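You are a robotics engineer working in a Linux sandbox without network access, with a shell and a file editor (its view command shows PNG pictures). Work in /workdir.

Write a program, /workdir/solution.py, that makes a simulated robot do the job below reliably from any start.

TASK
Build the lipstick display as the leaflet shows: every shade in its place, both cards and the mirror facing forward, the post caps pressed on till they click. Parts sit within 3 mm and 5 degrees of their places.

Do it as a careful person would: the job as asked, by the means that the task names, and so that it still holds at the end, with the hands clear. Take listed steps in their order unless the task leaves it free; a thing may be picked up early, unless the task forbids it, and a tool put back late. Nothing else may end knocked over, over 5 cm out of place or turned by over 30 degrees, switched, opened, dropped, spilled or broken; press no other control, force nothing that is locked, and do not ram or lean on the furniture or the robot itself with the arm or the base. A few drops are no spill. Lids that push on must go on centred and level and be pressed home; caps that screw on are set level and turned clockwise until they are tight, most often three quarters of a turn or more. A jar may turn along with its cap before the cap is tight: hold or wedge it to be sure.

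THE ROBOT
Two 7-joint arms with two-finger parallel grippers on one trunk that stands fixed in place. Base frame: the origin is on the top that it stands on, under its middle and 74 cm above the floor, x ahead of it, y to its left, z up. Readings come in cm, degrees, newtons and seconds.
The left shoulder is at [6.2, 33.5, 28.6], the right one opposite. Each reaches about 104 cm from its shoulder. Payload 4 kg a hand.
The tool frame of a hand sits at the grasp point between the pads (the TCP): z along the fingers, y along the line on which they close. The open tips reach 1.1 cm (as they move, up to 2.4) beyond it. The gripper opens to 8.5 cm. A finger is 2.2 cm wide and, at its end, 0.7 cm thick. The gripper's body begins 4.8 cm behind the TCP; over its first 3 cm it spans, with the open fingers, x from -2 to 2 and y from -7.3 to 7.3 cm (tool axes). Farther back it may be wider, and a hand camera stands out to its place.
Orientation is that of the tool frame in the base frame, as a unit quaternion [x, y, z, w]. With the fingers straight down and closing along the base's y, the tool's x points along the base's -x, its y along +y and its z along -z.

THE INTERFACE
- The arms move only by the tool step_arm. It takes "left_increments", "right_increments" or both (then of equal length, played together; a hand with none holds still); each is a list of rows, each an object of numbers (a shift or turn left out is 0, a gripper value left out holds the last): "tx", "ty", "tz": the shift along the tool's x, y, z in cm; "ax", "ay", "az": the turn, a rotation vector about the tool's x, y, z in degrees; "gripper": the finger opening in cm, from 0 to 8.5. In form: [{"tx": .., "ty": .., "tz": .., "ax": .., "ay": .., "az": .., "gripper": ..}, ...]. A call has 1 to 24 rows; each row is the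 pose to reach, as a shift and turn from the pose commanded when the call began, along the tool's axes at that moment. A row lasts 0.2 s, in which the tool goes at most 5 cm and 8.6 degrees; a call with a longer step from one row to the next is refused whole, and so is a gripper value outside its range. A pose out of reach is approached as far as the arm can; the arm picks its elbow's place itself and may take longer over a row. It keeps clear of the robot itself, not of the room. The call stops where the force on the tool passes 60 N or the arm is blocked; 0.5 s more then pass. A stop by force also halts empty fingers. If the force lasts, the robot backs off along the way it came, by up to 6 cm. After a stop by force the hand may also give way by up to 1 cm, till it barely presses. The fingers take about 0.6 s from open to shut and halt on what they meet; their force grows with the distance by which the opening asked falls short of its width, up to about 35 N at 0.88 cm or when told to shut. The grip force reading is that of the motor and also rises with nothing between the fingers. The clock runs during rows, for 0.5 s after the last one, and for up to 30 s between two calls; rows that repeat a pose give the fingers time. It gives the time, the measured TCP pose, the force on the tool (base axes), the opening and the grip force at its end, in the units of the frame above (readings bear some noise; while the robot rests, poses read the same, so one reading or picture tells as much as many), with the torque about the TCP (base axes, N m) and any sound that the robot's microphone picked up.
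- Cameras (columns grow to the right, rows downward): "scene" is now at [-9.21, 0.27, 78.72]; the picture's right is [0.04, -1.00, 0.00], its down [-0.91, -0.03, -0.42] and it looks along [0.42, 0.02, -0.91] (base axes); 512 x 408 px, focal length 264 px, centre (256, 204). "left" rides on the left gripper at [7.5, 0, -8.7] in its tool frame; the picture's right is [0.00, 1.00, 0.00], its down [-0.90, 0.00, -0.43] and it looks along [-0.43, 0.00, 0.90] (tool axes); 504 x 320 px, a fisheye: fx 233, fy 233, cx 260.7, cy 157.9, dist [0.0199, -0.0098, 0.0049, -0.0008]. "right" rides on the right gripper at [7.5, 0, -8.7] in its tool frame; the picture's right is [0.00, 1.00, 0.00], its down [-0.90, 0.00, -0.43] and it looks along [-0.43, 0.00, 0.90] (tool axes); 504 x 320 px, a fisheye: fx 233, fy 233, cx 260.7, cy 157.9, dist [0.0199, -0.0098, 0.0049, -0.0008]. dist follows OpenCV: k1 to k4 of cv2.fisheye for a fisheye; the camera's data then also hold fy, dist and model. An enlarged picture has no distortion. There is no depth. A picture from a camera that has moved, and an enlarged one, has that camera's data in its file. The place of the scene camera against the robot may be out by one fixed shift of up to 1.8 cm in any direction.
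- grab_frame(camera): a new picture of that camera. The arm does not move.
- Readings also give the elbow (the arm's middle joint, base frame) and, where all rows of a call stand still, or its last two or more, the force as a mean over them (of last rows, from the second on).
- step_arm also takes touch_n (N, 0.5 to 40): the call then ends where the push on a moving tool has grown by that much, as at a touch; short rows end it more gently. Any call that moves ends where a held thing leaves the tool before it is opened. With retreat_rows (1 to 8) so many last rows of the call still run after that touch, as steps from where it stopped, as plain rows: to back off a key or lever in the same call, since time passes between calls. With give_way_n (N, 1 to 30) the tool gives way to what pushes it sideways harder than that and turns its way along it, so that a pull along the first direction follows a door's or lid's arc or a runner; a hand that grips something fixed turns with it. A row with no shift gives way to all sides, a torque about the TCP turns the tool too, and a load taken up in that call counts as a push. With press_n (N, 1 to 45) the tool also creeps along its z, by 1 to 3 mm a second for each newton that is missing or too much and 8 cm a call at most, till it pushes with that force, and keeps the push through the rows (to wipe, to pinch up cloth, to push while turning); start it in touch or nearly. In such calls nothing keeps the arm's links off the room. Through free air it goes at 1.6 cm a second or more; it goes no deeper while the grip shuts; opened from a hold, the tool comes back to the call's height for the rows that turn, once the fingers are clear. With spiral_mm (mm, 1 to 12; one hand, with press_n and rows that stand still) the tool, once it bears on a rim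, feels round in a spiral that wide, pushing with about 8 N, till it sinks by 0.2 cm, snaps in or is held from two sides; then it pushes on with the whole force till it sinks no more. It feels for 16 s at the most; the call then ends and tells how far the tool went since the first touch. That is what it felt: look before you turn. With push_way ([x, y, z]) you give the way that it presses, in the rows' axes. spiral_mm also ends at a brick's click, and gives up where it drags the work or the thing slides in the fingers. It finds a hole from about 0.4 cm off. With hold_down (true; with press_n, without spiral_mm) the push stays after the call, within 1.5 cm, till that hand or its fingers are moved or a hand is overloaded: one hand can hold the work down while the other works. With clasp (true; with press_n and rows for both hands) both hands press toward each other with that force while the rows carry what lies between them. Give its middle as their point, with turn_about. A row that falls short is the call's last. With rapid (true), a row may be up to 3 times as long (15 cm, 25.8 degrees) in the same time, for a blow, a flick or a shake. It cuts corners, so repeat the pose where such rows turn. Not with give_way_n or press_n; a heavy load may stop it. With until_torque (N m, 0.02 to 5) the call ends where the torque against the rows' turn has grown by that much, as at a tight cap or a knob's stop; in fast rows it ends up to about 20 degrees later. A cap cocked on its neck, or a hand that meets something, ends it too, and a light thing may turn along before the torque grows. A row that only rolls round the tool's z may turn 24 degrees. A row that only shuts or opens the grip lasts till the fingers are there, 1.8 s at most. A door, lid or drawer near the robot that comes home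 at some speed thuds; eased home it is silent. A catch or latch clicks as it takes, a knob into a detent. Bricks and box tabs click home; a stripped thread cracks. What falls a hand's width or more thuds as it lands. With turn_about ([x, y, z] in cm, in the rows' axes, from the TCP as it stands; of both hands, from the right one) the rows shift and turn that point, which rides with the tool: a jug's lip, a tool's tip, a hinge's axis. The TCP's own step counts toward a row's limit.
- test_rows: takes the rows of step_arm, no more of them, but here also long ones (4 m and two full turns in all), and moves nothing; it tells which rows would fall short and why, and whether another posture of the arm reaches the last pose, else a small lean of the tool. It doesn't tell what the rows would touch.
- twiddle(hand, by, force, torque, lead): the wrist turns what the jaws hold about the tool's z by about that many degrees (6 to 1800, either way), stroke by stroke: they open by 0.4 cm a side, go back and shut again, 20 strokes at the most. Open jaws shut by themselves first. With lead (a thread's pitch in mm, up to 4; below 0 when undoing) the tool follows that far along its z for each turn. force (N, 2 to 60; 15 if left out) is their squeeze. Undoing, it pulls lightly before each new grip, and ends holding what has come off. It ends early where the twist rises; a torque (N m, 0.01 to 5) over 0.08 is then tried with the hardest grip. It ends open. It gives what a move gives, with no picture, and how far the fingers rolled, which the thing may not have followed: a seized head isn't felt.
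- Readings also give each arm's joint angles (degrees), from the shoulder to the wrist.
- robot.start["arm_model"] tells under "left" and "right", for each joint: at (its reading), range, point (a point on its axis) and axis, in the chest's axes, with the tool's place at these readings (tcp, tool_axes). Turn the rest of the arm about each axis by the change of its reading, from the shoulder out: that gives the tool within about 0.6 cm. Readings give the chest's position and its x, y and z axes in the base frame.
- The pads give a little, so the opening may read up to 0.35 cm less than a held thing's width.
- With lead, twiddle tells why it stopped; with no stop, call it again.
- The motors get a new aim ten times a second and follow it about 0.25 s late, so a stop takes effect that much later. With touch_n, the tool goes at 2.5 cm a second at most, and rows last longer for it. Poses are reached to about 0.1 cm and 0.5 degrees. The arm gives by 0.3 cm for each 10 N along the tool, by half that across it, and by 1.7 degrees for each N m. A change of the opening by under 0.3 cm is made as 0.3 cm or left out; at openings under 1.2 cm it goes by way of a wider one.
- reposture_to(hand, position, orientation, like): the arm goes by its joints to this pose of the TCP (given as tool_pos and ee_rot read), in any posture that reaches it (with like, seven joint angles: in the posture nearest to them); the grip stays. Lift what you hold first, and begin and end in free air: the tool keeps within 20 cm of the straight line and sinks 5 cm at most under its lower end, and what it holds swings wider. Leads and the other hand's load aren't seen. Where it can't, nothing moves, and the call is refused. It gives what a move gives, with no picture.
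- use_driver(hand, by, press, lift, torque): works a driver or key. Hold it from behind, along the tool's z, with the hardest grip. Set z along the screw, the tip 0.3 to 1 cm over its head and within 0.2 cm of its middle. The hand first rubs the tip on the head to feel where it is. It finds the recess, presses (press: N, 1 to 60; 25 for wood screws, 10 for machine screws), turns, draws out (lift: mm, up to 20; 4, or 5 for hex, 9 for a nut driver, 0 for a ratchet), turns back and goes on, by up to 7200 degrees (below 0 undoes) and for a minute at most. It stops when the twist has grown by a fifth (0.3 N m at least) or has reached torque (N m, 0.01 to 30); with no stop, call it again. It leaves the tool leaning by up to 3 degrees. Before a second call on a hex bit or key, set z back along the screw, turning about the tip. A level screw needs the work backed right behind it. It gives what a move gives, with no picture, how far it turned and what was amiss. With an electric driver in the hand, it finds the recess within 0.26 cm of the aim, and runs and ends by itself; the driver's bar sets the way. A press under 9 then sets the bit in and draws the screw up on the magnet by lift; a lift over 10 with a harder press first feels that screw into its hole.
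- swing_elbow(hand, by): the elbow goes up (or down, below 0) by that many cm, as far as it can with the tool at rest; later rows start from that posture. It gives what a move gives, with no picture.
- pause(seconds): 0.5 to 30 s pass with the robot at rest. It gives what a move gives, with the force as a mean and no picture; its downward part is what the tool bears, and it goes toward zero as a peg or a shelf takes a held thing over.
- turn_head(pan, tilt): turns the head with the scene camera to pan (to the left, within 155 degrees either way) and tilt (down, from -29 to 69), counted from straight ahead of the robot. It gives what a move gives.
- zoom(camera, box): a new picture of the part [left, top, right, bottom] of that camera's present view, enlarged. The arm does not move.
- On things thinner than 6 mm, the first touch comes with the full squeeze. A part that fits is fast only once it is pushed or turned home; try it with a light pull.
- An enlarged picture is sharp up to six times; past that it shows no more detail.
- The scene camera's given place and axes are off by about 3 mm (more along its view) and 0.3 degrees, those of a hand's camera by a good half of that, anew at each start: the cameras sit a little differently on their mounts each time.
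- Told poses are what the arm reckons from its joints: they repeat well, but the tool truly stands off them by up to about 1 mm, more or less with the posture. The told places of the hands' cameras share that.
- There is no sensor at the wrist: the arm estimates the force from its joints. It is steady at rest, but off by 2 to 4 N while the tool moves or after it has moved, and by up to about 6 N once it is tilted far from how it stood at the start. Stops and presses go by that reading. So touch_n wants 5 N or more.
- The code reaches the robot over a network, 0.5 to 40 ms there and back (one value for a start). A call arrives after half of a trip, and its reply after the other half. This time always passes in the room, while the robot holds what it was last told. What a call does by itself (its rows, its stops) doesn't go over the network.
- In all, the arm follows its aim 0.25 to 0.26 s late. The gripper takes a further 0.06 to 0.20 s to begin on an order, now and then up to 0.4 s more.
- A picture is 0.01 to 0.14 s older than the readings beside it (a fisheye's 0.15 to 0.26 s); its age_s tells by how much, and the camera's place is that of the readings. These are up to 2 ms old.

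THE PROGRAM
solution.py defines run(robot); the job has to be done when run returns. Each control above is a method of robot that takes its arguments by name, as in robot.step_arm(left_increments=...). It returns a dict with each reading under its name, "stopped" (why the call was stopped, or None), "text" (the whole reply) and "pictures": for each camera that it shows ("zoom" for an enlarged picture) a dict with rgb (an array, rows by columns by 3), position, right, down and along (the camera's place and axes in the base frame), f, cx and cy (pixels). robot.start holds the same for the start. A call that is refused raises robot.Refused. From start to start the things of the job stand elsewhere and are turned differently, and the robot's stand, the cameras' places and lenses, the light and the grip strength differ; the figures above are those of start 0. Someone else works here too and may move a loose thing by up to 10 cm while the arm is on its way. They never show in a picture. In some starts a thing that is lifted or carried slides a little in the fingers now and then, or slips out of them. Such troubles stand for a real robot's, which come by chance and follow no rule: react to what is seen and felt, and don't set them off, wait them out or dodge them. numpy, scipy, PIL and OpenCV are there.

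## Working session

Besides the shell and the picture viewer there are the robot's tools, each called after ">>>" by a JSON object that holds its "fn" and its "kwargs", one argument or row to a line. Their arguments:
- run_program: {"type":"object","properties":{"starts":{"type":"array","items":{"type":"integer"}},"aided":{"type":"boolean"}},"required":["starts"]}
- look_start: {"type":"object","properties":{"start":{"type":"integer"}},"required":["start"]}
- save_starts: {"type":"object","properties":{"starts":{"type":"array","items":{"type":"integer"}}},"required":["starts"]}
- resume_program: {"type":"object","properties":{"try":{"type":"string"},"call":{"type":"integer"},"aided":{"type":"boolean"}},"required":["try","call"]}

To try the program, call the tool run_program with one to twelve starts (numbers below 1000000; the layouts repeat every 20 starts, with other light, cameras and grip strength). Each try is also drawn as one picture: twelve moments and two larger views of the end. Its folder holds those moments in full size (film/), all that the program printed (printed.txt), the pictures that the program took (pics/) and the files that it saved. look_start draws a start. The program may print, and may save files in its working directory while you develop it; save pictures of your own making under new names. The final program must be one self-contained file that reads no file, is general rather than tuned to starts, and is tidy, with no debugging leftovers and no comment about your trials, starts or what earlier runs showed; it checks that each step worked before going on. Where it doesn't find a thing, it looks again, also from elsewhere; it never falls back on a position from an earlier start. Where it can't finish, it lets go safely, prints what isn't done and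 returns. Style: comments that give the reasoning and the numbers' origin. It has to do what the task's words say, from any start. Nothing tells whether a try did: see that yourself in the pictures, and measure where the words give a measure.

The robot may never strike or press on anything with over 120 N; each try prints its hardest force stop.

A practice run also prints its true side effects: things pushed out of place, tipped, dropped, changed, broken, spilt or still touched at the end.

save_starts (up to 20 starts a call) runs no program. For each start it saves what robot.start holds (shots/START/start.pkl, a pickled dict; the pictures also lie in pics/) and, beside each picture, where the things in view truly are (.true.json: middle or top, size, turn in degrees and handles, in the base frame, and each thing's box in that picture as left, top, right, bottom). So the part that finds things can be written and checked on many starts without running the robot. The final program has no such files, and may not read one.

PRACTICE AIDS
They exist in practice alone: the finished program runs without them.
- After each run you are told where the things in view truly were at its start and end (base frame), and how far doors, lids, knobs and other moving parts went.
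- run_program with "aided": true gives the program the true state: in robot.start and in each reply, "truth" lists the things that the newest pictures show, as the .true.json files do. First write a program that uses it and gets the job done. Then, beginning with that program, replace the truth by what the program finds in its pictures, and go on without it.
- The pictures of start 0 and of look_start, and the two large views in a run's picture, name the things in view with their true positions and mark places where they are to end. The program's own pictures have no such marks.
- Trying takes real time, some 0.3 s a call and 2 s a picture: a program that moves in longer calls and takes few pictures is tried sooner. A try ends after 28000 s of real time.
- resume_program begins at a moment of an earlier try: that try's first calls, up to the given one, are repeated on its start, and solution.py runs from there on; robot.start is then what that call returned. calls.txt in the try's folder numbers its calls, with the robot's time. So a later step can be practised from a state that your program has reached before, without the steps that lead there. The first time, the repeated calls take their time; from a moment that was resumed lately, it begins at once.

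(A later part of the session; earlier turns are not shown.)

```bash
cd /workdir; cat src/a_head.py src/b_view.py src/c_arm.py
```

```text
"""Builds the lipstick display in the order of its leaflet.

Lengths are in cm, angles in degrees, forces in newtons; places are in the robot's base frame unless said otherwise.
"""
import itertools
from dataclasses import dataclass, replace
from functools import cached_property, lru_cache, partial

import cv2
import numpy as np
from scipy.optimize import least_squares, linear_sum_assignment
from scipy.spatial.transform import Rotation

UP = np.array([0.0, 0.0, 1.0])


class Trouble(Exception):
    """A step did not work; the text says what was seen or felt."""


class Lost(Trouble):
    """A thing is not where it should be; the haunts are poses at or near which it may have come to rest."""

    def __init__(self, text, *haunts):
        super().__init__(text)
        self.haunts = haunts


# ---------------------------------------------------------------------------------------------------------------------
# Poses, as 4 x 4 matrices
# ---------------------------------------------------------------------------------------------------------------------

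def pose(place=(0, 0, 0), axes=None):
    result = np.eye(4)
    result[:3, 3] = place
    if axes is not None:
        result[:3, :3] = axes
    return result


def shift(x=0.0, y=0.0, z=0.0):
    return pose((x, y, z))


def turn(x=0.0, y=0.0, z=0.0):
    """The turn by the rotation vector (x, y, z)."""
    return pose(axes=cv2.Rodrigues(np.radians([float(x), float(y), float(z)]))[0])


def turn_of(frame):
    return Rotation.from_matrix(frame[:3, :3]).as_rotvec(degrees=True)


def inverse(frame):
    return pose(-frame[:3, :3].T @ frame[:3, 3], frame[:3, :3].T)


def carry(frame, points):
    return np.asarray(points, float) @ frame[:3, :3].T + frame[:3, 3]


def yaw_of(frame):
    """The heading of a frame, told by its y axis: that one stays level when a hand pitches."""
    return np.degrees(np.arctan2(-frame[0, 1], frame[1, 1]))


def tilt_of(frame):
    return np.degrees(np.arccos(np.clip(frame[2, 2], -1, 1)))


def wrap(angle, period=360.0):
    return (angle + period / 2) % period - period / 2


def norm(vectors):
    return np.sqrt(np.einsum("...i,...i", vectors, vectors))


def unit(vectors):
    return vectors / np.maximum(norm(vectors), 1e-9)[..., None]


def fingers_down(yaw=0.0, pitch=0.0):
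    """A hand's turn. At yaw 0 its camera is on the robot's side; with pitch above 0 it leans to its camera's side."""
    return turn(z=yaw) @ turn(y=180 - pitch)


def between(start, end, share):
    """The pose that lies this share of the straight way from start to end."""
    result = start @ turn(*turn_of(inverse(start) @ end) * share)
    result[:3, 3] = start[:3, 3] + (end[:3, 3] - start[:3, 3]) * share
    return result



# ---------------------------------------------------------------------------------------------------------------------
# Pictures
# ---------------------------------------------------------------------------------------------------------------------

# The hand camera in the tool frame, from the robot's description; its axes are the picture's right, down and along.
CAMERA_MOUNT = pose((7.5, 0, -8.7), np.array([[0, -0.9028, -0.43], [1, 0, 0], [0, -0.43, 0.9028]]))


def camera_pose(picture):
    """The camera's pose as a picture tells it, with the rounded axes made square again."""
    left, _, right = np.linalg.svd(np.array([picture["right"], picture["down"], picture["along"]], float).T)
    return pose(picture["position"], left @ right)


def fisheye_pixels(lens, points):
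    """Where points, given in the camera's frame, lie in the plain picture of a hand camera."""
    aside = np.hypot(points[:, 0], points[:, 1]) + 1e-9
    angle = np.arctan2(aside, points[:, 2])
    radius = lens["f"] * angle * (1 + sum(k * angle ** (2 * i + 2) for i, k in enumerate(lens.get("dist", ()))))
    return points[:, :2] * (radius / aside)[:, None] + (lens["cx"], lens["cy"])


def sample(image, pixels):
    """The image's values at a table (rows by columns by 2) of pixels."""
    return cv2.remap(image, pixels.astype(np.float32), None, cv2.INTER_LINEAR, borderMode=cv2.BORDER_REPLICATE)


class View:
    """An enlarged picture (these have no distortion) with the poses of its camera and of the hand."""

    def __init__(self, picture, camera, hand, opening):
        self.rgb = np.asarray(picture["rgb"], np.uint8)
        self.focal = picture["f"]
        # Pixel centres lie at half numbers in the camera's data and at whole ones in an array.
        self.middle = np.array([picture["cx"], picture["cy"]]) - 0.5
        self.camera, self.hand, self.opening = camera, hand, opening
        self.likenesses = {}

    @property
    def eye(self):
        return self.camera[:3, 3]

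    @cached_property
    def smooth(self):
        """The picture with less grain, and with its dark parts stretched so that edges show on the black base."""
        return cv2.GaussianBlur(np.sqrt(self.rgb.astype(np.float32) + 5), (0, 0), 1.0)

    @cached_property
    def grain(self):
        """The slope from which on a change in the smooth picture is more likely an edge than grain or shade."""
        return 0.06 + 2 * np.median(norm(np.diff(self.smooth[::4], axis=1)))

    @cached_property
    def fingers(self):
        return placed(finger_solids(self.opening, 0.1), self.hand)

    @cached_property
    def weight(self):
        """How much each pixel counts: the steeper it looks down the more, and not at all where a finger is."""
        rays = np.dstack([*(np.indices(self.rgb.shape[:2])[::-1] - self.middle[:, None, None]) / self.focal,
                          np.ones(self.rgb.shape[:2])])
        weight = np.clip(-unit(rays) @ self.camera[2, :3], 0, 1).astype(np.float32) ** 2
        for solid in self.fingers:
            corners = solid.skin(100)
            if carry(inverse(self.camera), corners)[:, 2].min() > 1:
                cv2.fillConvexPoly(weight, cv2.convexHull(self.pixels(corners).astype(np.int32)), 0)
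        return weight

    def pixels(self, points, camera=None):
        camera = self.camera if camera is None else camera
        local = (np.asarray(points, float) - camera[:3, 3]) @ camera[:3, :3]
        return self.middle + self.focal * local[..., :2] / np.maximum(local[..., 2:], 1e-3)

    def holds(self, pixels, border=2):
        return np.all((pixels >= border) & (pixels < np.array(self.rgb.shape[1::-1]) - 1 - border), axis=-1)

# ---------------------------------------------------------------------------------------------------------------------
# An arm
# ---------------------------------------------------------------------------------------------------------------------

WIDE = 8.5
ROW_KEYS = ("tx", "ty", "tz", "ax", "ay", "az")
ROWS_A_CALL = 24
# Link lengths, from the joint axes in arm_model.
UPPER_ARM, FOREARM, WRIST_TO_TCP = 42.08, 31.43, 30.95
REACH = UPPER_ARM + FOREARM - 3.5       # nearer to straight, the elbow has to move fast
FOLDED = 24.3                           # from shoulder to wrist at the elbow's limit of 145 degrees


def wrist_of(hand):
    return hand[:3, 3] - WRIST_TO_TCP * hand[:3, 2]


class Arm:
    """Moves one hand by poses in the base frame and takes its pictures."""

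    def __init__(self, robot, side):
        self.robot, self.side = robot, side
        self.lens = robot.start["pictures"][side]
        model = robot.start["arm_model"][side]
        self.shoulder = np.array(robot.start["chest position"]) + (*model["point"][0][:2], model["point"][1][2])
        self.sign = 1 if side == "left" else -1
        self.mount = CAMERA_MOUNT       # where the camera truly sits; calibrate() finds it
        self.offset = np.zeros(3)       # from the places that this arm tells to the frame that both arms share
        self.bias = np.zeros(3)         # from the told TCP to the TCP that the told camera place stands for
        self.clicks = 0                 # how many clicks were heard while it moved
        self.note(robot.start)
        self.aim = self.pose            # the commanded pose: rows run along its axes

    def note(self, reply):
        self.reply = reply
        self.clicks += reply["text"].count("snap")
        self.told = pose(self.reading("tool_pos"), Rotation.from_quat(self.reading("ee_rot")).as_matrix())
        return reply

    def reading(self, name):
        return np.array(self.reply[f"{self.side}_{name}"], float)

    @property
    def pose(self):
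        return shift(*self.offset + self.bias) @ self.told

    @property
    def width(self):
        return float(self.reading("grip_width"))

    def call(self, name, **arguments):
        try:
            return getattr(self.robot, name)(**arguments)
        except self.robot.Refused as refusal:
            raise Trouble(f"{name} was refused: {refusal}") from None

    def rest(self, seconds=0.5):
        return self.note(self.call("pause", seconds=seconds))

    def rows(self, poses, start, grip=None):
        """Rows that take the hand from start through the poses. They count from the commanded pose, so the small gap
        between that and the measured pose is made up for."""
        result, turned = [], np.zeros(3)
        for goal in poses:
            short = turn_of(inverse(start) @ goal)      # past half a turn, the long way round is the one that is meant
            turned = min((short + laps * 360 * unit(short) for laps in (0, -1, 1)), key=lambda way: norm(way - turned))
            numbers = np.r_[self.aim[:3, :3].T @ (goal[:3, 3] - start[:3, 3]), turned]
            result.append(dict(zip(ROW_KEYS, map(float, numbers)), **({} if grip is None else {"gripper": grip})))
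        return result

    def follow(self, way, step=4.0, grip=None, **options):
        """Runs straight from pose to pose in rows of at most step cm and 8 degrees; returns the last reply."""
        start, poses = self.pose, []
        for last, goal in zip([start] + list(way), way):
            count = max(norm(goal[:3, 3] - last[:3, 3]) / step, norm(turn_of(inverse(last) @ goal)) / 8, 1)
            count = int(np.ceil(count - 1e-6))
            poses += [between(last, goal, (i + 1) / count) for i in range(count)]
        for first in range(0, len(poses), ROWS_A_CALL):
            batch = poses[first:first + ROWS_A_CALL]
            rows = self.rows(batch, start, grip)
            self.note(self.call("step_arm", **{f"{self.side}_increments": rows}, **options))
            self.aim = self.aim @ inverse(start) @ batch[-1]
            if norm(turn_of(inverse(self.aim) @ self.pose)) > 1.0:      # twice what the arm's accuracy explains
                self.aim = self.pose
            if self.reply["stopped"]:
                break
            start = batch[-1]
        return self.reply

    def squeeze(self, opening):
        return self.follow([self.pose], grip=opening)

    def press(self, force, rows=8, **options):
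        """Pushes straight down with this force for some rows of 0.2 s."""
        still = {f"{self.side}_increments": [{"tx": 0.0}] * rows}
        self.note(self.call("step_arm", **still, press_n=force, push_way=list(map(float, -UP @ self.aim[:3, :3])), **options))

    def reaches(self, way):
        """Whether the robot says that the hand can pass through these poses from where it stands."""
        answer = self.call("test_rows", **{f"{self.side}_increments": self.rows(way, self.pose)})
        return "fall short" not in answer["text"]

    def headroom(self, hand):
        """How far the hand can rise from this pose before the arm is nearly straight."""
        to_wrist = wrist_of(hand) - self.shoulder
        return np.sqrt(max((REACH - 0.5) ** 2 - norm(to_wrist[:2]) ** 2, 0)) - to_wrist[2]

    def wrist_turn(self, hand):
        """How far the last joint stands from the middle of its range with the elbow up; None if out of reach."""
        to_wrist = wrist_of(hand) - self.shoulder
        reach = norm(to_wrist)
        if not FOLDED + 0.5 < reach < REACH or norm(to_wrist[:2]) < 10:
            return None
        along, aside = unit(to_wrist), unit(np.cross(UP, to_wrist))
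        cosine = (UPPER_ARM ** 2 + reach ** 2 - FOREARM ** 2) / (2 * UPPER_ARM * reach)
        forearm = unit(to_wrist - UPPER_ARM * (cosine * along + np.sqrt(1 - cosine ** 2) * np.cross(along, aside)))
        hinge = np.cross(forearm, hand[:3, 2])
        # A wrist that is nearly straight has to spin for a small lean, and it bends by 117 degrees at the most.
        if hinge @ aside < 0.15 or forearm @ hand[:3, 2] < np.cos(np.radians(110)):
            return None
        return np.degrees(np.arctan2(hinge @ hand[:3, 0], -hinge @ hand[:3, 1]))

    def swing(self, start, goal):
        """Poses that lead round the shoulder from start to goal and keep the last joint inside its range."""
        def polar(hand, wrist_turn):
            place, wrist = hand[:3, 3] - self.shoulder, wrist_of(hand) - self.shoulder
            bearing = np.degrees(np.arctan2(place[1], place[0]))
            yaw = bearing + wrap(np.degrees(np.arctan2(wrist[1], wrist[0])) - bearing) + 180 + wrist_turn
            yaw += wrap(yaw_of(hand) - yaw)
            return np.r_[bearing, norm(place[:2]), hand[2, 3], yaw, turn_of(inverse(fingers_down(yaw)) @ hand)]

        here = norm(start[:2, 3] - self.pose[:2, 3]) < 1 and norm(turn_of(inverse(start) @ self.pose)) < 5
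        first = polar(start, -self.sign * self.reading("joint angles")[6] if here else self.wrist_turn(start) or 0)
        change = polar(goal, self.wrist_turn(goal) or 0) - first
        length = norm([np.radians(change[0]) * (first[1] + max(change[1], 0)), change[1], change[2]])
        count = int(max(length / 3.8, norm(change[3:]) / 7.5)) + 1
        return [shift(*self.shoulder[:2]) @ turn(z=bearing) @ shift(radius, 0, z) @ fingers_down(yaw - bearing) @ turn(*lean)
                for bearing, radius, z, yaw, *lean in first + np.outer(np.arange(1, count + 1) / count, change)]

    def look(self, points):
        """An enlarged picture that holds the points, as far as the camera sees them."""
        pixels = fisheye_pixels(self.lens, carry(inverse(self.pose @ self.mount), points))
        low, high = pixels.min(0), pixels.max(0)
        return self.zoom(*low, *high)

    def look_round(self):
        """Two enlarged pictures that together show what lies under and beside the camera."""
        return [self.zoom(80, 2, 272, 192), self.zoom(249, 2, 441, 192)]

    def zoom(self, *box):
        size = np.array(self.lens["rgb"].shape[1::-1])
        low, high = np.clip(box[:2], 0, size), np.clip(box[2:], 0, size)
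        half = np.maximum(high - low, size[0] / 6) / 2      # more than six times shows no more detail
        middle = np.clip((low + high) / 2, half, size - half)
        box = [int(round(edge)) for edge in (*middle - half, *middle + half)]
        picture = self.call("zoom", camera=self.side, box=box)["pictures"]["zoom"]
        # The camera's data have more digits than the tool's reading, so the hand's pose is taken from them.
        told = camera_pose(picture) @ inverse(CAMERA_MOUNT)
        self.bias = told[:3, 3] - self.told[:3, 3]
        self.told[:3, :3] = told[:3, :3]
        return View(picture, self.pose @ self.mount, self.pose, self.width)
```

```bash
cd /workdir; cat src/d_shapes.py src/e_parts.py
```

```text
# ---------------------------------------------------------------------------------------------------------------------
# Shapes: every thing is a few boxes, drums and balls. They serve both to find it in a picture and to keep clear of it.
# ---------------------------------------------------------------------------------------------------------------------

@dataclass
class Solid:
    shape: str              # "box", "drum" or "ball"; one of no height is a mere outline, such as the rim of a hole
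    frame: np.ndarray       # its middle and axes in the frame of its thing
    half: np.ndarray
    sharp: bool = True      # whether its edges are known well enough to go by
    bevel: float = 0.0      # the radius to which a box's edges are rounded

    def gaps(self, points):
        """How far the points lie outside it (below 0: inside)."""
        local = np.abs(carry(inverse(self.frame), points))
        if self.shape == "ball":
            return norm(local) - self.half[0]
        over = local - self.half
        if self.shape == "drum":
            over = np.stack([norm(local[..., :2]) - self.half[0], over[..., 2]], -1)
        return norm(np.maximum(over, 0)) + np.minimum(over.max(-1), 0)

    def hides(self, points, eye):
        """Which points it hides from the eye. It is taken a little thinner, so that it does not hide its own edges."""
        half = self.half - 0.04 - 0.3 * self.bevel
        if half.min() <= 0:
            return np.zeros(len(points), bool)
        start = carry(inverse(self.frame), points)
        way = carry(inverse(self.frame), eye) - start + 1e-9
        ends = np.sort([(-half - start) / way, (half - start) / way], axis=0)
        enter, leave = ends[0].max(-1), ends[1].min(-1)
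        if self.shape != "box":
            axes = slice(0, 3 if self.shape == "ball" else 2)
            square = (way[:, axes] ** 2).sum(-1)
            middle = -(start * way)[:, axes].sum(-1) / square
            chord = middle ** 2 - ((start[:, axes] ** 2).sum(-1) - half[0] ** 2) / square
            chord = np.sign(chord) * np.sqrt(np.abs(chord))
            enter, leave = np.maximum(enter, middle - chord), np.minimum(leave, middle + chord)
        return np.maximum(enter, 0) < np.minimum(leave, 1)

    def edges(self, eye):
        """Points on the edges that face the eye, and the direction of the edge at each."""
        eye, half, axes, found = carry(inverse(self.frame), eye), self.half, np.eye(3), []

        def line(middle, axis):
            reach = max(half[axis] - 0.15, half[axis] / 3)      # corners are rounded off
            steps = np.linspace(-reach, reach, 8 if reach < 3 else 16)
            found.append((middle + steps[:, None] * axes[axis], np.tile(axes[axis], (len(steps), 1))))

        angles = np.radians(np.arange(0, 360, 12))
        ring = np.c_[np.cos(angles), np.sin(angles), 0 * angles]
        levels = (1, -1) if half[2] else (1,)
        if self.shape == "box":
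            for axis in range(3 if half[2] else 2):
                one, two = (other for other in range(3) if other != axis)
                for a, b in itertools.product((1, -1), levels if two == 2 else (1, -1)):
                    faces = int(a * eye[one] > half[one]) + int(b * eye[two] > half[two])
                    outward = a * axes[one] + b * axes[two]
                    core = outward * (half - self.bevel)
                    if faces == 1:      # an outline lies where the line of sight grazes the rounding
                        graze = np.cross(axes[axis], eye - core)
                        outward = graze * np.sign(graze @ outward)
                    if faces:
                        line(core + self.bevel * unit(outward), axis)
        elif self.shape == "drum":
            for level in levels:
                seen = (ring @ eye > half[0]) | (level * eye[2] > half[2])
                found.append((half[0] * ring[seen] + level * half[2] * UP, np.cross(UP, ring[seen])))
            if half[2] and norm(eye[:2]) > half[0]:
                for side in (1, -1):
                    angle = np.arctan2(eye[1], eye[0]) + side * np.arccos(half[0] / norm(eye[:2]))
                    line(half[0] * np.array([np.cos(angle), np.sin(angle), 0]), 2)
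        else:
            toward, share = unit(eye), half[0] / norm(eye)
            across = unit(np.cross(toward, (0.6, 0.8, 0)))
            ring = ring @ np.array([across, np.cross(toward, across), toward])
            found.append((half[0] * (share * toward + np.sqrt(1 - share ** 2) * ring), np.cross(toward, ring)))
        points, ways = (np.vstack([np.zeros((0, 3))] + [pair[i] for pair in found]) for i in (0, 1))
        return carry(self.frame, points), ways @ self.frame[:3, :3].T

    def skin(self, spacing):
        """Points all over its surface."""
        steps = [np.linspace(-1, 1, int(np.ceil(2 * half / spacing)) + 1 + (self.shape != "box")) for half in self.half]
        grid = np.array(list(itertools.product(*steps)))
        grid = grid[np.abs(grid).max(-1) == 1]
        if self.shape != "box":
            axes = slice(0, 3 if self.shape == "ball" else 2)
            grid[:, axes] = unit(grid[:, axes]) * np.abs(grid[:, axes]).max(-1, keepdims=True)
        return carry(self.frame, grid * self.half)


def box(depth, width, low, high, x=0.0, y=0.0, sharp=True, bevel=0.0):
    return Solid("box", shift(x, y, (low + high) / 2), np.array([depth, width, high - low]) / 2, sharp, bevel)


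def drum(diameter, low, high, x=0.0, y=0.0, sharp=True):
    return Solid("drum", shift(x, y, (low + high) / 2), np.array([diameter, diameter, high - low]) / 2, sharp)


def placed(solids, frame):
    return [Solid(solid.shape, frame @ solid.frame, solid.half, solid.sharp, solid.bevel) for solid in solids]


def finger_reach(opening):
    """How far the fingertips reach beyond the TCP: they swing on links of 5.75 cm, from 1.1 cm when open to 2.4."""
    return np.sqrt(5.75 ** 2 - (3.7 - (8.54 - opening) / 2) ** 2) - 3.3


@lru_cache
def finger_solids(opening, grown=0.0):
    """The fingers and the body between them in the tool frame, as measured in pictures that the other hand took."""
    tip, inner = finger_reach(opening), opening / 2
    solids = [box(3.8, 8.4, -9.7, -4.8)]
    for side in (1, -1):
        solids += [box(2.2, 0.7, tip - 0.7, tip, y=side * (inner + 0.35)),
                   box(2.2, 1.35, tip - 4.4, tip - 0.7, y=side * (inner + 0.675)),
                   box(2.8, 2.4, tip - 5.6, tip - 4.3, y=side * (inner + 1.5))]
        # Each finger's two links, as bars between their joints.
        for depth, *joints in ((2.8, (inner + 2.4, tip - 5.1), (6.05, -7.3)),
                               (3.8, (inner + 0.7, tip - 4.6), (1.3, -6.7))):
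            start, end = (np.array([0, side * y, z]) for y, z in joints)
            lean = np.degrees(np.arctan2(start[1] - end[1], end[2] - start[2]))
            solids.append(Solid("box", shift(*(start + end) / 2) @ turn(x=lean),
                                np.array([depth / 2, 0.6, norm(end - start) / 2 + 0.45])))
    return [Solid(solid.shape, solid.frame, solid.half + grown) for solid in solids]


def hand_solids(opening):
    """The fingers, the wrist, a counterweight and the two cameras."""
    return finger_solids(opening) + [drum(7.5, -13, -9.7), drum(9.2, -31, -13), box(2.5, 2.6, -12, -8, x=-4.25),
                                     box(6.1, 2.6, -12.5, -9, x=6.75), box(4.1, 9.2, -18, -13, x=5.75)]


# ---------------------------------------------------------------------------------------------------------------------
# The things of the job, as measured in enlarged pictures. A thing's frame lies at the middle of its foot, with z up
# and its face toward -x.
# ---------------------------------------------------------------------------------------------------------------------

# Red, green and blue as shares of those of the bare table.
COLOURS = {"red": (0.99, 0.30, 0.32), "orange": (1.2, 0.57, 0.46), "pink": (1.18, 0.74, 0.95),
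           "purple": (0.5, 0.33, 0.48), "beige": (1.03, 0.76, 0.64), "brown": (0.56, 0.39, 0.34),
           "gold": (1.1, 0.92, 0.55), "rose": (1.11, 0.92, 0.96), "wood": (0.72, 0.6, 0.45)}
# The shades from left to right, as the leaflet's view from above shows them.
LIPSTICK_SHADES = ("red", "orange", "pink", "purple", "beige", "brown")
GLOSS_SHADES = ("pink", "orange", "red", "purple")

BASE_TOP, SOCKET_TOP, RACK_TOP, RACK_FLOOR = 2.6, 3.8, 2.3, 0.5
RINGS = [(-4.2, 9 - 3.6 * i) for i in range(6)]
SOCKETS = [(6.2, 11.5), (6.2, -11.5)]
RISER_PLACE, POT_PLACE, MIRROR_PLACE, STRIP_PLACE = (1, 0), (0, 12.8), (0, -12.8), (-7.3, 0)
RISER_HOLES = [(0, 6 - 4 * i) for i in range(4)]
RACK_PLACES = [(0, 8.5), (0, 2.5), (0, -7), (4.3, 0), (-4.3, 0)]     # the posts, mirror, header card and shade strip
RISER_TOP, POST_TOP, HEADER_HEIGHT, CAP_TOP = 4.4, 16.0, 7.0, 2.3
FLOOR, GROOVE, PEG, HOLE = 0.8, 7.2, 0.8, 1.8


@dataclass
class Patch:
    """Points of a thing that show a colour, or with wanted=False points beside it that show any other."""
    colour: str
    points: np.ndarray
    wanted: bool = True


@dataclass
class Grasp:
    hand: np.ndarray        # the tool's pose in the thing's frame
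    width: float
    cost: float


@dataclass(eq=False)
class Thing:
    name: str
    solids: list
    patches: list = ()
    grasps: list = ()
    period: float = 360.0       # the turn about z after which it has the same shape; 0 if it is round
    slack: tuple = (1.3, 4)     # how much sliding and swinging between the pads to look for in a picture
    flank: list = ()            # the patches that show when it lies on its back
    low_grasps: list = ()       # the grasps by which it can then be stood up
    pose: np.ndarray = None     # None while it is held or lost
    haunts: tuple = ()          # where to look first once it is lost

    @cached_property
    def skin(self):
        spacing = 0.5 if max(solid.half.max() for solid in self.solids) < 20 else 1.5
        return np.vstack([solid.skin(spacing) for solid in self.solids if solid.half.all()])

    @cached_property
    def corners(self):
        return lattice(*zip(self.skin.min(0), self.skin.max(0)))

    @property
    def fallen(self):
        return tilt_of(self.pose) > 45

    def stances(self):
        """How it can stand with its middle over the origin."""
        step = 15 if self.period == 90 else 5
        return [turn(z=yaw) for yaw in np.arange(-self.period / 2, self.period / 2, step)] or [np.eye(4)]

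    def lying(self):
        """How it can lie with its middle over the origin."""
        radius, _, length = self.corners.max(0)
        return [turn(z=yaw) @ shift(-length / 2, 0, radius) @ turn(y=90) for yaw in range(0, 360, 10)]

    def spins(self, step=15):
        """The turns that make no difference to how it is held or placed."""
        return [turn(z=yaw) for yaw in range(0, 360, {0: step, 180: 180}.get(self.period, 360))]


def circle(radius, z, x=0.0, y=0.0, count=12):
    angles = np.arange(count) * 2 * np.pi / count
    return np.c_[x + radius * np.cos(angles), y + radius * np.sin(angles), np.full(count, z)]


def lattice(xs, ys, zs):
    return np.array(list(itertools.product(xs, ys, zs)), float)


def grasps(width, yaws, heights, pitches=(0, 10, -10, 20, -20, 30, -30, 40, 50), offset=0.0):
    """Grasps from above with the fingertips at one of the heights (the first holds best), upright or leaning about
    the middle of the pads' last 1.8 cm. offset moves the hand along the thing toward its camera's side."""
    return sorted((Grasp(shift(z=height + 0.9) @ turn(z=yaw) @ shift(x=-offset) @ fingers_down(0, pitch)
                         @ shift(z=0.9 - finger_reach(width)), width, abs(pitch) / 15 + 0.5 * rank)
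                   for yaw in yaws for rank, height in enumerate(heights) for pitch in pitches),
                  key=lambda grasp: grasp.cost)


def low_grasps(width, yaws, height):
    """Grasps that share a quarter turn between taking a lying thing and setting it upright. Both times the corners of
    the fingertips, 1.1 cm from their middle, stay 0.25 cm over the table."""
    result = []
    for yaw, pitch in itertools.product(yaws, (45, -45, 60, -60, -70)):
        sine, cosine = np.sin(np.radians(abs(pitch))), np.cos(np.radians(pitch))
        past_axis = min((width / 2 - 0.25 - 1.1 * cosine) / sine, 0.9)
        middle = max(height, 0.25 + 1.1 * sine + past_axis * cosine)
        result.append(Grasp(shift(z=middle) @ fingers_down(yaw, pitch) @ shift(z=past_axis - finger_reach(width)), width, 0))
    return result


def lipstick(shade):
    """A tube with a chamfered top; the four outlines are the edges of its gold band and its label."""
    return Thing(f"{shade} lipstick", [drum(2.08, 0.1, 7.04), drum(1.93, 7.04, 7.2, sharp=False), drum(1.78, 7.2, 7.2)] +
                 [drum(2.08, z, z) for z in (2.96, 3.27, 3.55, 4.65)],
                 [Patch(shade, circle(0.35, 7.2, count=6)), Patch(shade, circle(0.8, 7.2)),
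                  Patch(shade, circle(1.45, 7.2), False), Patch(shade, circle(2.2, 7.2), False),
                  Patch("gold", circle(0.85, 7.8), False)],
                 grasps(2.1, [0], (5.0, 5.7)), 0,
                 flank=[Patch(shade, lattice([-0.9], (-0.45, 0.45), zs)) for zs in ((0.5, 1.4, 2.3), (5.2, 6, 6.7))] +
                 [Patch(shade, lattice([-0.9], (-0.45, 0, 0.45), (3.85, 4.35)), False),
                  Patch(shade, lattice([0], (-1.7, 1.7), (1, 3.6, 6.2)), False), Patch(shade, lattice([0], [0], (-1, 8.2)), False)],
                 low_grasps=low_grasps(2.1, [0], 4.8))


def gloss(shade):
    return Thing(f"{shade} gloss",
                 [box(1.9, 1.9, 0, 5.28, bevel=0.18), box(1.9, 1.9, 5.2, 7.8, bevel=0.18), drum(1.4, 7.8, 7.8)],
                 [Patch(shade, circle(0.35, 7.8, count=6)), Patch("gold", lattice((-0.7, 0.7), (-0.7, 0.7), [7.8])),
                  Patch(shade, circle(1.1, 7.8), False)],
                 grasps(1.9, (0, 90, 180, 270), (5.7, 6.3)), 90,
                 flank=[Patch(shade, lattice([-0.95], (-0.5, 0.5), (0.5, 1.6, 2.7, 4.8))),
                        Patch("gold", lattice([-0.95], (-0.5, 0.5), (5.7, 6.5, 7.3))),
                        Patch(shade, lattice([0], (-1.6, 1.6), (1, 2.6, 4.2)), False)],
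                 low_grasps=low_grasps(1.9, (0, 180), 6.2))


def cap():
    return Thing("post cap", [drum(2.4, 0, 1.1, sharp=False), drum(2.4, 0, 0), Solid("ball", shift(z=1.1), np.full(3, 1.2))],
                 [Patch("dark", circle(0.7, 1.3, count=8)), Patch("bare", circle(2.2, 1.3)),
                  Patch("dark", circle(2.2, 1.3), False)],
                 grasps(2.4, [0], [0.25], [0]) + grasps(2.4, [0], [0.65], (20, -20, 30, 40, 50)), 0, (1.0, 0),
                 low_grasps=low_grasps(2.4, [0], 0))


def pot():
    return Thing("wand pot", [drum(3.62, 0, 5.4), drum(3.3, 5.4, 5.4), drum(2.9, 5.4, 6.8, sharp=False)],
                 [Patch("speckled", circle(0.4, 6.0, count=6)), Patch("speckled", circle(1.0, 6.0)),
                  Patch("bare", circle(2.6, 5.3)), Patch("speckled", circle(2.9, 5.3), False),
                  Patch("tinted", circle(1.0, 6.0), False)],
                 grasps(3.6, [0], (3.0, 3.6)), 0,
                 flank=[Patch("speckled", lattice([-0.8], (-0.8, 0, 0.8), (5.9, 6.4))),
                        Patch("bare", lattice([-1.7], (-0.5, 0.5), (1, 2.5, 4)))],
                 low_grasps=low_grasps(3.6, [0], 3.6))


def riser():
    holes = [y for _, y in RISER_HOLES]
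    return Thing("gloss riser", [box(4, 17, 0, RISER_TOP)] + [box(2.04, 2.04, RISER_TOP, RISER_TOP, y=y) for y in holes],
                 [Patch("rose", lattice([x], range(-8, 9, 2), [RISER_TOP])) for x in (-1.5, 1.5)] +
                 [Patch("rose", lattice((-1, 0, 1), [y], [RISER_TOP])) for y in (-7.8, 0, 7.8)] +
                 [Patch("rose", lattice((-0.5, 0.5), holes, [RISER_TOP]), False),
                  Patch("rose", lattice((-2.6, 2.6), range(-8, 9, 2), [RISER_TOP]), False)],
                 grasps(4.0, (90, 270), [2.7]), 180)


def post():
    """Its groove is on its -y side."""
    return Thing("post", [box(2, 2.41, 0, POST_TOP, bevel=0.16), drum(0.69, POST_TOP, 16.7), drum(0.56, 16.78, 16.78),
                          box(0.5, 0.66, POST_TOP, POST_TOP, y=-0.86)],
                 grasps=grasps(2.0, (90, 270), [13.0]))


def card(name, length, height, overlap):
    """The hand's camera sees a held card edge-on. With the card's end 1 cm beyond the camera, the end of its top edge
    stands out as one clean outline; its height and slope do not show."""
    return Thing(name, [box(0.3, length, 0, height)], slack=(0, 0),
                 grasps=grasps(0.3, (90, 270), [height - overlap], (0, -5, -10, -20), length / 2 - 8.5) +
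                 grasps(0.3, (90, 270), [height - overlap], [8], length / 2 - 9.1))


def mirror():
    """The hand's camera sees only the rim of a held mirror, which looks the same however it has swung."""
    disc = Solid("drum", shift(z=9.2) @ turn(y=90), np.array([2.97, 2.97, 0.4]))
    return Thing("mirror", [box(0.8, 1.38, 0, 6.3), disc], slack=(1.3, 0),
                 grasps=grasps(0.8, (90, 270), (9.3, 10.0), (0, 10, 20, 30, 40, -10, -20, -30)))


def base():
    solids = [box(17, 32, 0, BASE_TOP), box(4.16, 17.16, BASE_TOP, BASE_TOP, *RISER_PLACE),
              box(0.42, 21.8, BASE_TOP, BASE_TOP, *STRIP_PLACE), drum(3.76, BASE_TOP, BASE_TOP, *POT_PLACE),
              box(0.9, 1.5, BASE_TOP, BASE_TOP, *MIRROR_PLACE)]
    solids += [drum(diameter, BASE_TOP, BASE_TOP, *place) for place in RINGS for diameter in (2.96, 2.38)]
    for place in SOCKETS:
        solids += [box(3.32, 3.72, BASE_TOP, SOCKET_TOP, *place), box(2.12, 2.52, SOCKET_TOP, SOCKET_TOP, *place)]
    rings = np.vstack([circle(1.34, BASE_TOP, *place) for place in RINGS])
    beyond = np.vstack([circle(1.34, BASE_TOP, -4.2, y) for y in (12.6, -12.6)])
    return Thing("base", solids, [Patch("tinted", rings[i:i + 24]) for i in (0, 24, 48)] +
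                 [Patch("tinted", np.vstack([circle(0.6, BASE_TOP, *place, 4) for place in RINGS]), False),
                  Patch("tinted", beyond, False),
                  Patch("dark", lattice((-8, -6.4, -2, 4, 7.5), (-15, -7.2, 0, 7.2, 15), [BASE_TOP]))])


def rack():
    beside = [lattice((-7, 7), range(-12, 13, 4), [RACK_TOP]), lattice(range(-4, 5, 2), (-14, 14), [RACK_TOP])]
    return Thing("rack", [box(11, 25, 0, RACK_TOP)],
                 [Patch("wood", lattice((-5, -2.5, 2.5, 5), ys, [RACK_TOP])) for ys in ((-12, -11), (-4, 4), (11, 12))]
                 + [Patch("wood", np.vstack(beside), False)])


def leaflet():
    """An A3 sheet on a stand, leaning back by 30 degrees. The black view from above, low on its right, marks it."""
    def on_sheet(ys, zs):
        return carry(turn(y=30), lattice([0], ys, zs))

    across = (-19, -16, -13.4, -11, -7.8)
    return Thing("leaflet", placed([box(2.4, 44, -1, 30.7, x=0.4)], turn(y=30)),
                 [Patch("dark", on_sheet(across, (1.75, 7.5))), Patch("dark", on_sheet((-18.8, -7.8), (2.9, 4.6, 6.35))),
                  Patch("dark", on_sheet((-3, -1, 1, 3), (2.3, 2.9))),
                  Patch("dark", on_sheet((-20.3, -6.2), (1.75, 4.6, 7.5)), False),
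                  Patch("dark", on_sheet(across, (0.6, 10.4)), False)])


def robot_body(arms):
    """The arms' columns and the mast of the head, with 0.5 cm to spare."""
    columns = [drum(width, low, high, *arm.shoulder[:2]) for arm in arms
               for width, low, high in ((10.4, 0, 19), (14, 19, 36))]
    pole = Solid("drum", shift(-7.5, 0, 41.5) @ turn(y=-13.4), np.array([2.5, 2.5, 33]))
    return Thing("robot", columns + [drum(11, 0, 4.5), box(19, 6, 0, 11, x=-2), pole], pose=np.eye(4))
```

```bash
cd /workdir; cat src/f_fit.py src/g_search.py src/h_plan.py
```

```text
# ---------------------------------------------------------------------------------------------------------------------
# Fitting a shape to the edges in pictures
# ---------------------------------------------------------------------------------------------------------------------

def moved(frame, change):
    """The frame after a small change: a shift (first three numbers) and a turn along its own axes."""
    return frame @ shift(*change[:3]) @ turn(*change[3:])


class Edges:
    """The edges of a shape that one view should show, and how sharply the picture changes to either side of them."""
    STEP = 0.5      # pixels between two samples across an edge

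    def __init__(self, view, solids, frame, reach, screens=()):
        eye = carry(inverse(frame), view.eye)
        points, ways = map(np.vstack, zip(*(solid.edges(eye) for solid in solids if solid.sharp)))
        world = carry(frame, points)
        pixels = view.pixels(world)
        along = view.pixels(carry(frame, points + 0.01 * ways)) - pixels
        scale = view.focal / norm(world - view.eye)     # pixels in a cm
        keep = view.holds(pixels, 6) & (norm(along) > 0.002 * scale)        # an edge seen end-on tells nothing
        for solid in placed(solids, frame) + view.fingers + list(screens):
            keep[keep] = ~solid.hides(world[keep], view.eye)
        self.view, self.points, self.pixels, self.scale = view, points[keep], pixels[keep], scale[keep]
        along = unit(along[keep])
        self.across = along[:, ::-1] * (1, -1)
        half = int(reach * scale.mean() / self.STEP) + 6
        self.steps = np.arange(-half, half + 1) * self.STEP
        self.slope = np.zeros((len(self.points), len(self.steps)))
        if len(self.points):
            spots = self.pixels[:, None] + self.steps[:, None] * self.across[:, None]
            profile = np.mean([sample(view.smooth, spots + tap * along[:, None]) for tap in (-3, -1.5, 0, 1.5, 3)], 0)
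            self.slope[:, 1:-1] = norm(profile[:, 2:] - profile[:, :-2])
        # Weak and strong edges count nearly alike: gloss makes some very strong, and shade hides others.
        crest = cv2.dilate(self.slope, np.ones((1, 3))) == self.slope if len(self.points) else False
        self.crests = np.where(crest, self.slope ** 2 / (self.slope ** 2 + view.grain ** 2), 0)

    def offsets(self, frame, camera=None):
        """How far across themselves the edges move in the picture when the shape takes this pose."""
        return ((self.view.pixels(carry(frame, self.points), camera) - self.pixels) * self.across).sum(-1)

    def match(self, frame, window):
        """Takes for each point the best edge within about window cm of where this pose puts it."""
        spread = np.maximum(window * self.scale, 1.2)[:, None]
        worth = self.crests * np.exp(-0.5 * ((self.steps - self.offsets(frame)[:, None]) / spread) ** 2)
        rows, best = np.arange(len(worth)), np.clip(worth.argmax(1), 1, len(self.steps) - 2)
        before, at, after = (self.slope[rows, best + i] for i in (-1, 0, 1))
        vertex = np.clip((after - before) / (2 * np.maximum(2 * at - before - after, 1e-9)), -1, 1)
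        self.found, self.worth = self.steps[best] + self.STEP * vertex, worth[rows, best]

    def misses(self, frame, camera=None):
        """The matched edges' distances from the shape at this pose, in cm."""
        return (self.offsets(frame, camera) - self.found) / self.scale * np.sqrt(self.worth)


def fit(solids, frame, views, reach, screens=()):
    """The pose near frame at which the solids' edges lie best on those of the views, and the share of edges found.

    reach tells for each shift and turn along the frame's axes how far off the pose may be; 0 holds it fixed."""
    reach, first = np.array(reach, float), frame
    free = np.flatnonzero(reach)

    def changed(numbers):
        change = np.zeros(6)
        change[free] = numbers
        return moved(first, change)

    size = max(norm(solid.frame[:3, 3]) + norm(solid.half) for solid in solids)
    span = min(norm(reach[:3]) + np.radians(norm(reach[3:])) * size, 1.5)
    seen = [edges for edges in (Edges(view, solids, frame, span, screens) for view in views) if len(edges.points)]
    if not seen:
        return frame, 0.0
    # First a search over the whole reach, with the edges' motion taken as linear, in rounds that narrow it down.
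    rates = [np.array([edges.offsets(changed(step * 0.1)) * 10 for step in np.diag(reach[free])]) for edges in seen]
    count = max(int(6000 ** (1 / len(free))) // 2, 2)
    grid = np.array(list(itertools.product(np.linspace(-1, 1, 2 * min(count, 15) + 1), repeat=len(free))))
    numbers = np.zeros(len(free))
    for share in (1, 0.3):
        trials, score = numbers + share * grid, 0
        for edges, rate in zip(seen, rates):
            blur = max(share * np.abs(rate).max(0).mean() / count / edges.STEP / 2, 2)
            worth = cv2.GaussianBlur(edges.crests, (0, 1), blur) * blur
            spots = np.clip((trials @ rate - edges.steps[0]) / edges.STEP + 0.5, 0, len(edges.steps) - 1).astype(int)
            score = score + worth[np.arange(len(worth)), spots].sum(1)
        numbers = trials[np.argmax(score * (1 - 0.03 * (trials ** 2).sum(1)))]
    numbers = numbers * reach[free]
    for window in (0.06, 0.04, 0.03):
        frame = changed(numbers)
        seen = [edges for edges in (Edges(view, solids, frame, 0.2, screens) for view in views) if len(edges.points)]
        if not seen:
            return first, 0.0
        for edges in seen:
            edges.match(frame, window)
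        numbers = least_squares(
            lambda x: np.concatenate([edges.misses(changed(x)) for edges in seen] + [0.02 * x / reach[free]]),
            numbers, loss="soft_l1", f_scale=0.015, x_scale=reach[free]).x
    return changed(numbers), float(np.concatenate([edges.worth for edges in seen]).mean())


def fit_outline(solids, frame, views):
    """For a small dark thing on the table: the pose within 0.8 cm at which its outline covers the dark, and how well."""
    cell, margin, total = 0.05, 16, 0
    steps = np.arange(-60, 61) * cell
    middle = carry(frame, solids[-1].frame[:3, 3])
    for view in views:
        behind = middle + (middle - view.eye) * middle[2] / (view.eye[2] - middle[2])
        ground = (behind + lattice(steps, steps, [0])).reshape(len(steps), -1, 3)
        inner = ground[margin:-margin, margin:-margin]
        hidden = np.any([solid.hides(inner.reshape(-1, 3), view.eye) for solid in placed(solids, frame)], axis=0)
        total += cv2.matchTemplate(-sample(view.smooth, view.pixels(ground)).sum(-1),
                                   hidden.reshape(inner.shape[:2]).astype(np.float32), cv2.TM_CCOEFF_NORMED)
    best = np.unravel_index(total.argmax(), total.shape)
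    return shift(*(np.array(best) - margin) * cell) @ frame, float(total.max()) / len(views)


# ---------------------------------------------------------------------------------------------------------------------
# Searching the table by colour
# ---------------------------------------------------------------------------------------------------------------------

def table_colour(view):
    """The bare table's colour in a view: that of the lighter ones among its nearly grey pixels."""
    rgb = view.rgb[::6, ::6].reshape(-1, 3) + 4.0
    red, blue = np.log(rgb[:, 0] / rgb[:, 1]), np.log(rgb[:, 2] / rgb[:, 1])
    grey = rgb[(np.abs(red) < 0.25) & (np.abs(blue + 0.08) < 0.28)]
    grey = grey if len(grey) > 50 else rgb
    low, high = np.percentile(grey[:, 1], (50, 90))
    return np.median(grey[(grey[:, 1] >= low) & (grey[:, 1] <= high)], axis=0) - 4


def likeness(view, colour):
    """How well each pixel fits a colour, from 0 to 1. Light and gloss change a colour's hue least."""
    if colour not in view.likenesses:
        rgb = cv2.GaussianBlur((view.rgb / table_colour(view)).astype(np.float32), (0, 0), 0.7)
        light = rgb.max(-1) + 0.02
        tint = (rgb[..., ::2] - rgb[..., 1:2]) / light[..., None]
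        if colour == "dark":
            misfit = (light / 0.25) ** 2 + (norm(tint) * light / 0.05) ** 2
        elif colour == "bare":
            misfit = (np.log(light / 0.95) / 0.2) ** 2 + (norm(tint) / 0.04) ** 2
        elif colour == "tinted":
            misfit = (0.3 / (norm(tint) + 1e-3)) ** 2
        elif colour == "speckled":
            blur = 0.3 * view.focal / view.eye[2]       # the wands' tips are 0.3 cm thick
            spread = cv2.GaussianBlur(np.abs(light - cv2.GaussianBlur(light, (0, 0), blur)), (0, 0), blur)
            misfit = (0.16 / (spread + 1e-3)) ** 2 + (norm(cv2.GaussianBlur(tint, (0, 0), blur)) / 0.1) ** 2
        else:
            model = np.array(COLOURS[colour])
            aim = (model[::2] - model[1]) / model.max()
            strength, hue = norm(aim), unit(aim)
            misfit = ((tint @ hue - strength) / (0.02 + 0.15 * strength)) ** 2 + (np.log(light / model.max()) / 0.2) ** 2 \
                + (tint @ (hue[1], -hue[0]) / (0.07 if colour in ("gold", "wood") else 0.03)) ** 2
        view.likenesses[colour] = (255 / (1 + (misfit / 4) ** 2)).astype(np.uint8)       # bytes, to save memory
    return view.likenesses[colour] / np.float32(255)


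class Chart:
    """What several views show at a given height over a part of the table, laid over one another."""
    CELL = 0.2

    def __init__(self, views, low, high):
        self.views, self.low, self.layers = views, np.array(low[:2], float), {}
        self.shape = tuple(np.ceil((np.array(high[:2]) - self.low) / self.CELL).astype(int))
        self.places = self.low + self.CELL * np.stack(np.indices(self.shape), -1)

    def layer(self, colour, height):
        if (colour, height) not in self.layers:
            total = np.zeros(self.shape + (2,), np.float32)
            for view in self.views:
                lens = np.array([[view.focal, 0, view.middle[0]], [0, view.focal, view.middle[1]], [0, 0, 1]])
                cells = np.array([[0, self.CELL, self.low[0]], [self.CELL, 0, self.low[1]], [0, 0, height], [0, 0, 1]])
                image = np.dstack([likeness(view, colour), np.ones_like(view.weight)]) * view.weight[..., None]
                total += cv2.warpPerspective(image, lens @ inverse(view.camera)[:3] @ cells, self.shape[::-1],
                                             flags=cv2.INTER_LINEAR | cv2.WARP_INVERSE_MAP)
            self.layers[colour, height] = total[..., 0] / (total[..., 1] + 0.05)
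        return self.layers[colour, height]

    def score(self, patches, stance):
        """For each cell, how well a thing that stood there, turned like stance, would explain the colours."""
        result = np.ones(self.shape, np.float32)
        for patch in patches:
            mean = np.zeros(self.shape, np.float32)
            for x, y, z in carry(stance, patch.points):
                step = np.array([[1, 0, y / self.CELL], [0, 1, x / self.CELL]])
                mean += cv2.warpAffine(self.layer(patch.colour, round(z * 5) / 5), step, self.shape[::-1],
                                       flags=cv2.INTER_NEAREST | cv2.WARP_INVERSE_MAP) / len(patch.points)
            result *= mean if patch.wanted else 1 - mean
        return np.maximum(result, 0) ** (1 / sum(patch.wanted for patch in patches))

    def search(self, patches, stances, taken=(), count=1, turns=1):
        """Scores and poses for the likeliest places outside the solids that are taken, each with its likeliest turns."""
        scores = np.array([self.score(patches, stance) for stance in stances])
        best, found = scores.max(0), []
        while len(found) < count * turns and best.max() > 0:
            cell = np.unravel_index(best.argmax(), self.shape)
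            if all(solid.gaps(np.r_[self.places[cell], 1 + stances[0][2, 3]]) > 0.5 for solid in taken):
                here = scores[(slice(None), *cell)]
                found += [(float(here[i]), shift(*self.places[cell]) @ stances[i]) for i in np.argsort(-here)[:turns]]
            best[norm(self.places - self.places[cell]) < 2] = 0
        return found


# ---------------------------------------------------------------------------------------------------------------------
# Choosing arm, grasp and way
# ---------------------------------------------------------------------------------------------------------------------

LET_GO = 0.6        # the fingers open by this much more than a thing's width to let go of it
OVER_PARTS = 9.5    # whatever travels stays above this height: the tallest loose part is 7.8 cm


def cloud_of(things):
    return np.vstack([carry(thing.pose, thing.skin) for thing in things if thing.pose is not None])


def lowest(solids, hand):
    return min(frame[2, 3] - np.abs(frame[2, :3]) @ solid.half for solid in solids for frame in [hand @ solid.frame])


def clearance(solids, hand, cloud, enough=1.0):
    """The gap between solids that ride on the hand and the cloud's points, or enough if it is wider."""
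    if lowest(solids, hand) < 0.1:
        return -1.0
    frames = np.array([hand @ solid.frame for solid in solids])
    extents = np.einsum("nij,nj->ni", np.abs(frames[:, :3, :3]), [solid.half for solid in solids]) + enough
    lows, highs = frames[:, :3, 3] - extents, frames[:, :3, 3] + extents

    def within(points, low, high):
        for axis in (2, 1, 0):
            points = points[(points[:, axis] > low[axis]) & (points[:, axis] < high[axis])]
        return points

    cloud = within(cloud, lows.min(0), highs.max(0))
    for solid, low, high in zip(solids, lows, highs):
        near = within(cloud, low, high)
        if len(near) and enough > 0:
            enough = min(enough, solid.gaps(carry(inverse(hand), near)).min())
    return enough


def strain(arm, hand, opening, cloud, limit=np.inf):
    """How awkward a pose is for an arm, by its posture and the room around the hand; infinite if over the limit."""
    cost = norm(hand[:2, 3] - arm.shoulder[:2]) / 50 + 2 * max(FOLDED + 2 - norm(wrist_of(hand) - arm.shoulder), 0)
    for rise in (0, 4, 8):
        wrist_turn = arm.wrist_turn(shift(z=rise) @ hand) if cost < limit else None
        if wrist_turn is None or abs(wrist_turn) > 165:
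            return np.inf
        cost += (wrist_turn / 350) ** 2
    gap = 1.0
    for rise in (0, 3, 6):
        gap = clearance(hand_solids(opening), shift(z=rise) @ hand, cloud, gap)
        if gap < 0.12 or cost + 6 * (1 - gap) ** 2 > limit:
            return np.inf
    return cost + 6 * (1 - gap) ** 2


@dataclass
class Plan:
    arm: Arm
    grasp: Grasp
    spin: np.ndarray        # the thing's turn about its own axis that the grasp counts from
    opening: float
    place: np.ndarray       # where the thing, so turned, is to be let go
    cost: float


def plan_move(arms, thing, place, cloud, barred=()):
    """The least awkward way to take a thing and bring it to a place, or None. barred lists arms with poses that they
    have turned out not to reach."""
    def rate(hand, opening, limit):
        if any(other is arm and norm((wrist_of(hand) - wrist_of(bad))[:2]) < 3 for other, bad in barred):
            return np.inf
        return strain(arm, hand, opening, cloud, limit)

    best = Plan(None, None, None, 0, None, np.inf)
    for grasp, arm in itertools.product(thing.low_grasps if thing.fallen else thing.grasps, arms):
        put, goal = best.cost - grasp.cost - 0.4, None      # no way of taking it costs less than 0.4
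        for spin in thing.spins() if put > 0 else ():
            cost = rate(place @ spin @ grasp.hand, grasp.width + LET_GO, put)
            put, goal = (cost, place @ spin) if cost < put else (put, goal)
        for (extra, toll), spin in itertools.product(((2.0, 0), (1.1, 1.0)), thing.spins() if goal is not None else ()):
            cost = grasp.cost + put + toll
            cost += rate(thing.pose @ spin @ grasp.hand, grasp.width + extra, best.cost - cost)
            if cost < best.cost:
                best = Plan(arm, grasp, spin, grasp.width + extra, goal, cost)
    return best if best.arm else None


def arch(arm, start, goal, solids, cloud, room):
    """Straight up and round the shoulder to a pose over the goal, as low as leaves this room all round; or None."""
    def raised(hand, height, most=np.inf):
        return shift(z=min(max(height - hand[2, 3], 0), arm.headroom(hand), most)) @ hand

    def free(hand, room=room):
        return clearance(solids, hand, cloud, room + 0.1) > room

    for height in range(int(min(start[2, 3], goal[2, 3])), 48):
        first, last = raised(start, height), raised(goal, height)
        if any(high[2, 3] > low[2, 3] + GROOVE + 0.5 and not free(high, 0.1) for low, high in ((start, first), (goal, last))):
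            break       # what is met past the depth of the deepest hole overhangs the way up
        if lowest(solids, last) > OVER_PARTS and free(last) and free(first):
            way = arm.swing(first, last)
            way = [raised(hand, height, 3 * min(i + 1, len(way) - 1 - i)) for i, hand in enumerate(way)]
            if all(arm.wrist_turn(hand) is not None and lowest(solids, hand) > OVER_PARTS and free(hand) for hand in way):
                return [first] + way
    return None


def sidesteps(arm, hand, solids, cloud):
    """No step; then, for a pose that may be hemmed in, a rise over the parts and the level steps that gain most room."""
    yield []
    over = shift(z=max(OVER_PARTS + 0.5 - lowest(solids, hand), 0)) @ hand
    for length in (8, 16):
        steps = [shift(*step) @ over for step in circle(length, 0)]
        steps = [step for step in steps if all(
            arm.wrist_turn(pose) is not None and clearance(solids, pose, cloud) > 0.1
            for pose in (between(over, step, share) for share in np.linspace(0, 1, length // 2 + 1)))]
        if steps:
            yield [over, max(steps, key=lambda step: min(clearance(solids, shift(z=z) @ step, cloud, 8) for z in (0, 8)))]


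def plan_way(arm, start, goal, solids, cloud, rooms=(2.0,)):
    """Poses that lead from start to a pose over the goal, with the first of the rooms that will do; or None."""
    for room in rooms:
        for out in sidesteps(arm, start, solids, cloud):
            for back in sidesteps(arm, goal, solids, cloud):
                way = arch(arm, ([start] + out)[-1], ([goal] + back)[-1], solids, cloud, room)
                if way:
                    return out + way + back[::-1]
    return None
```

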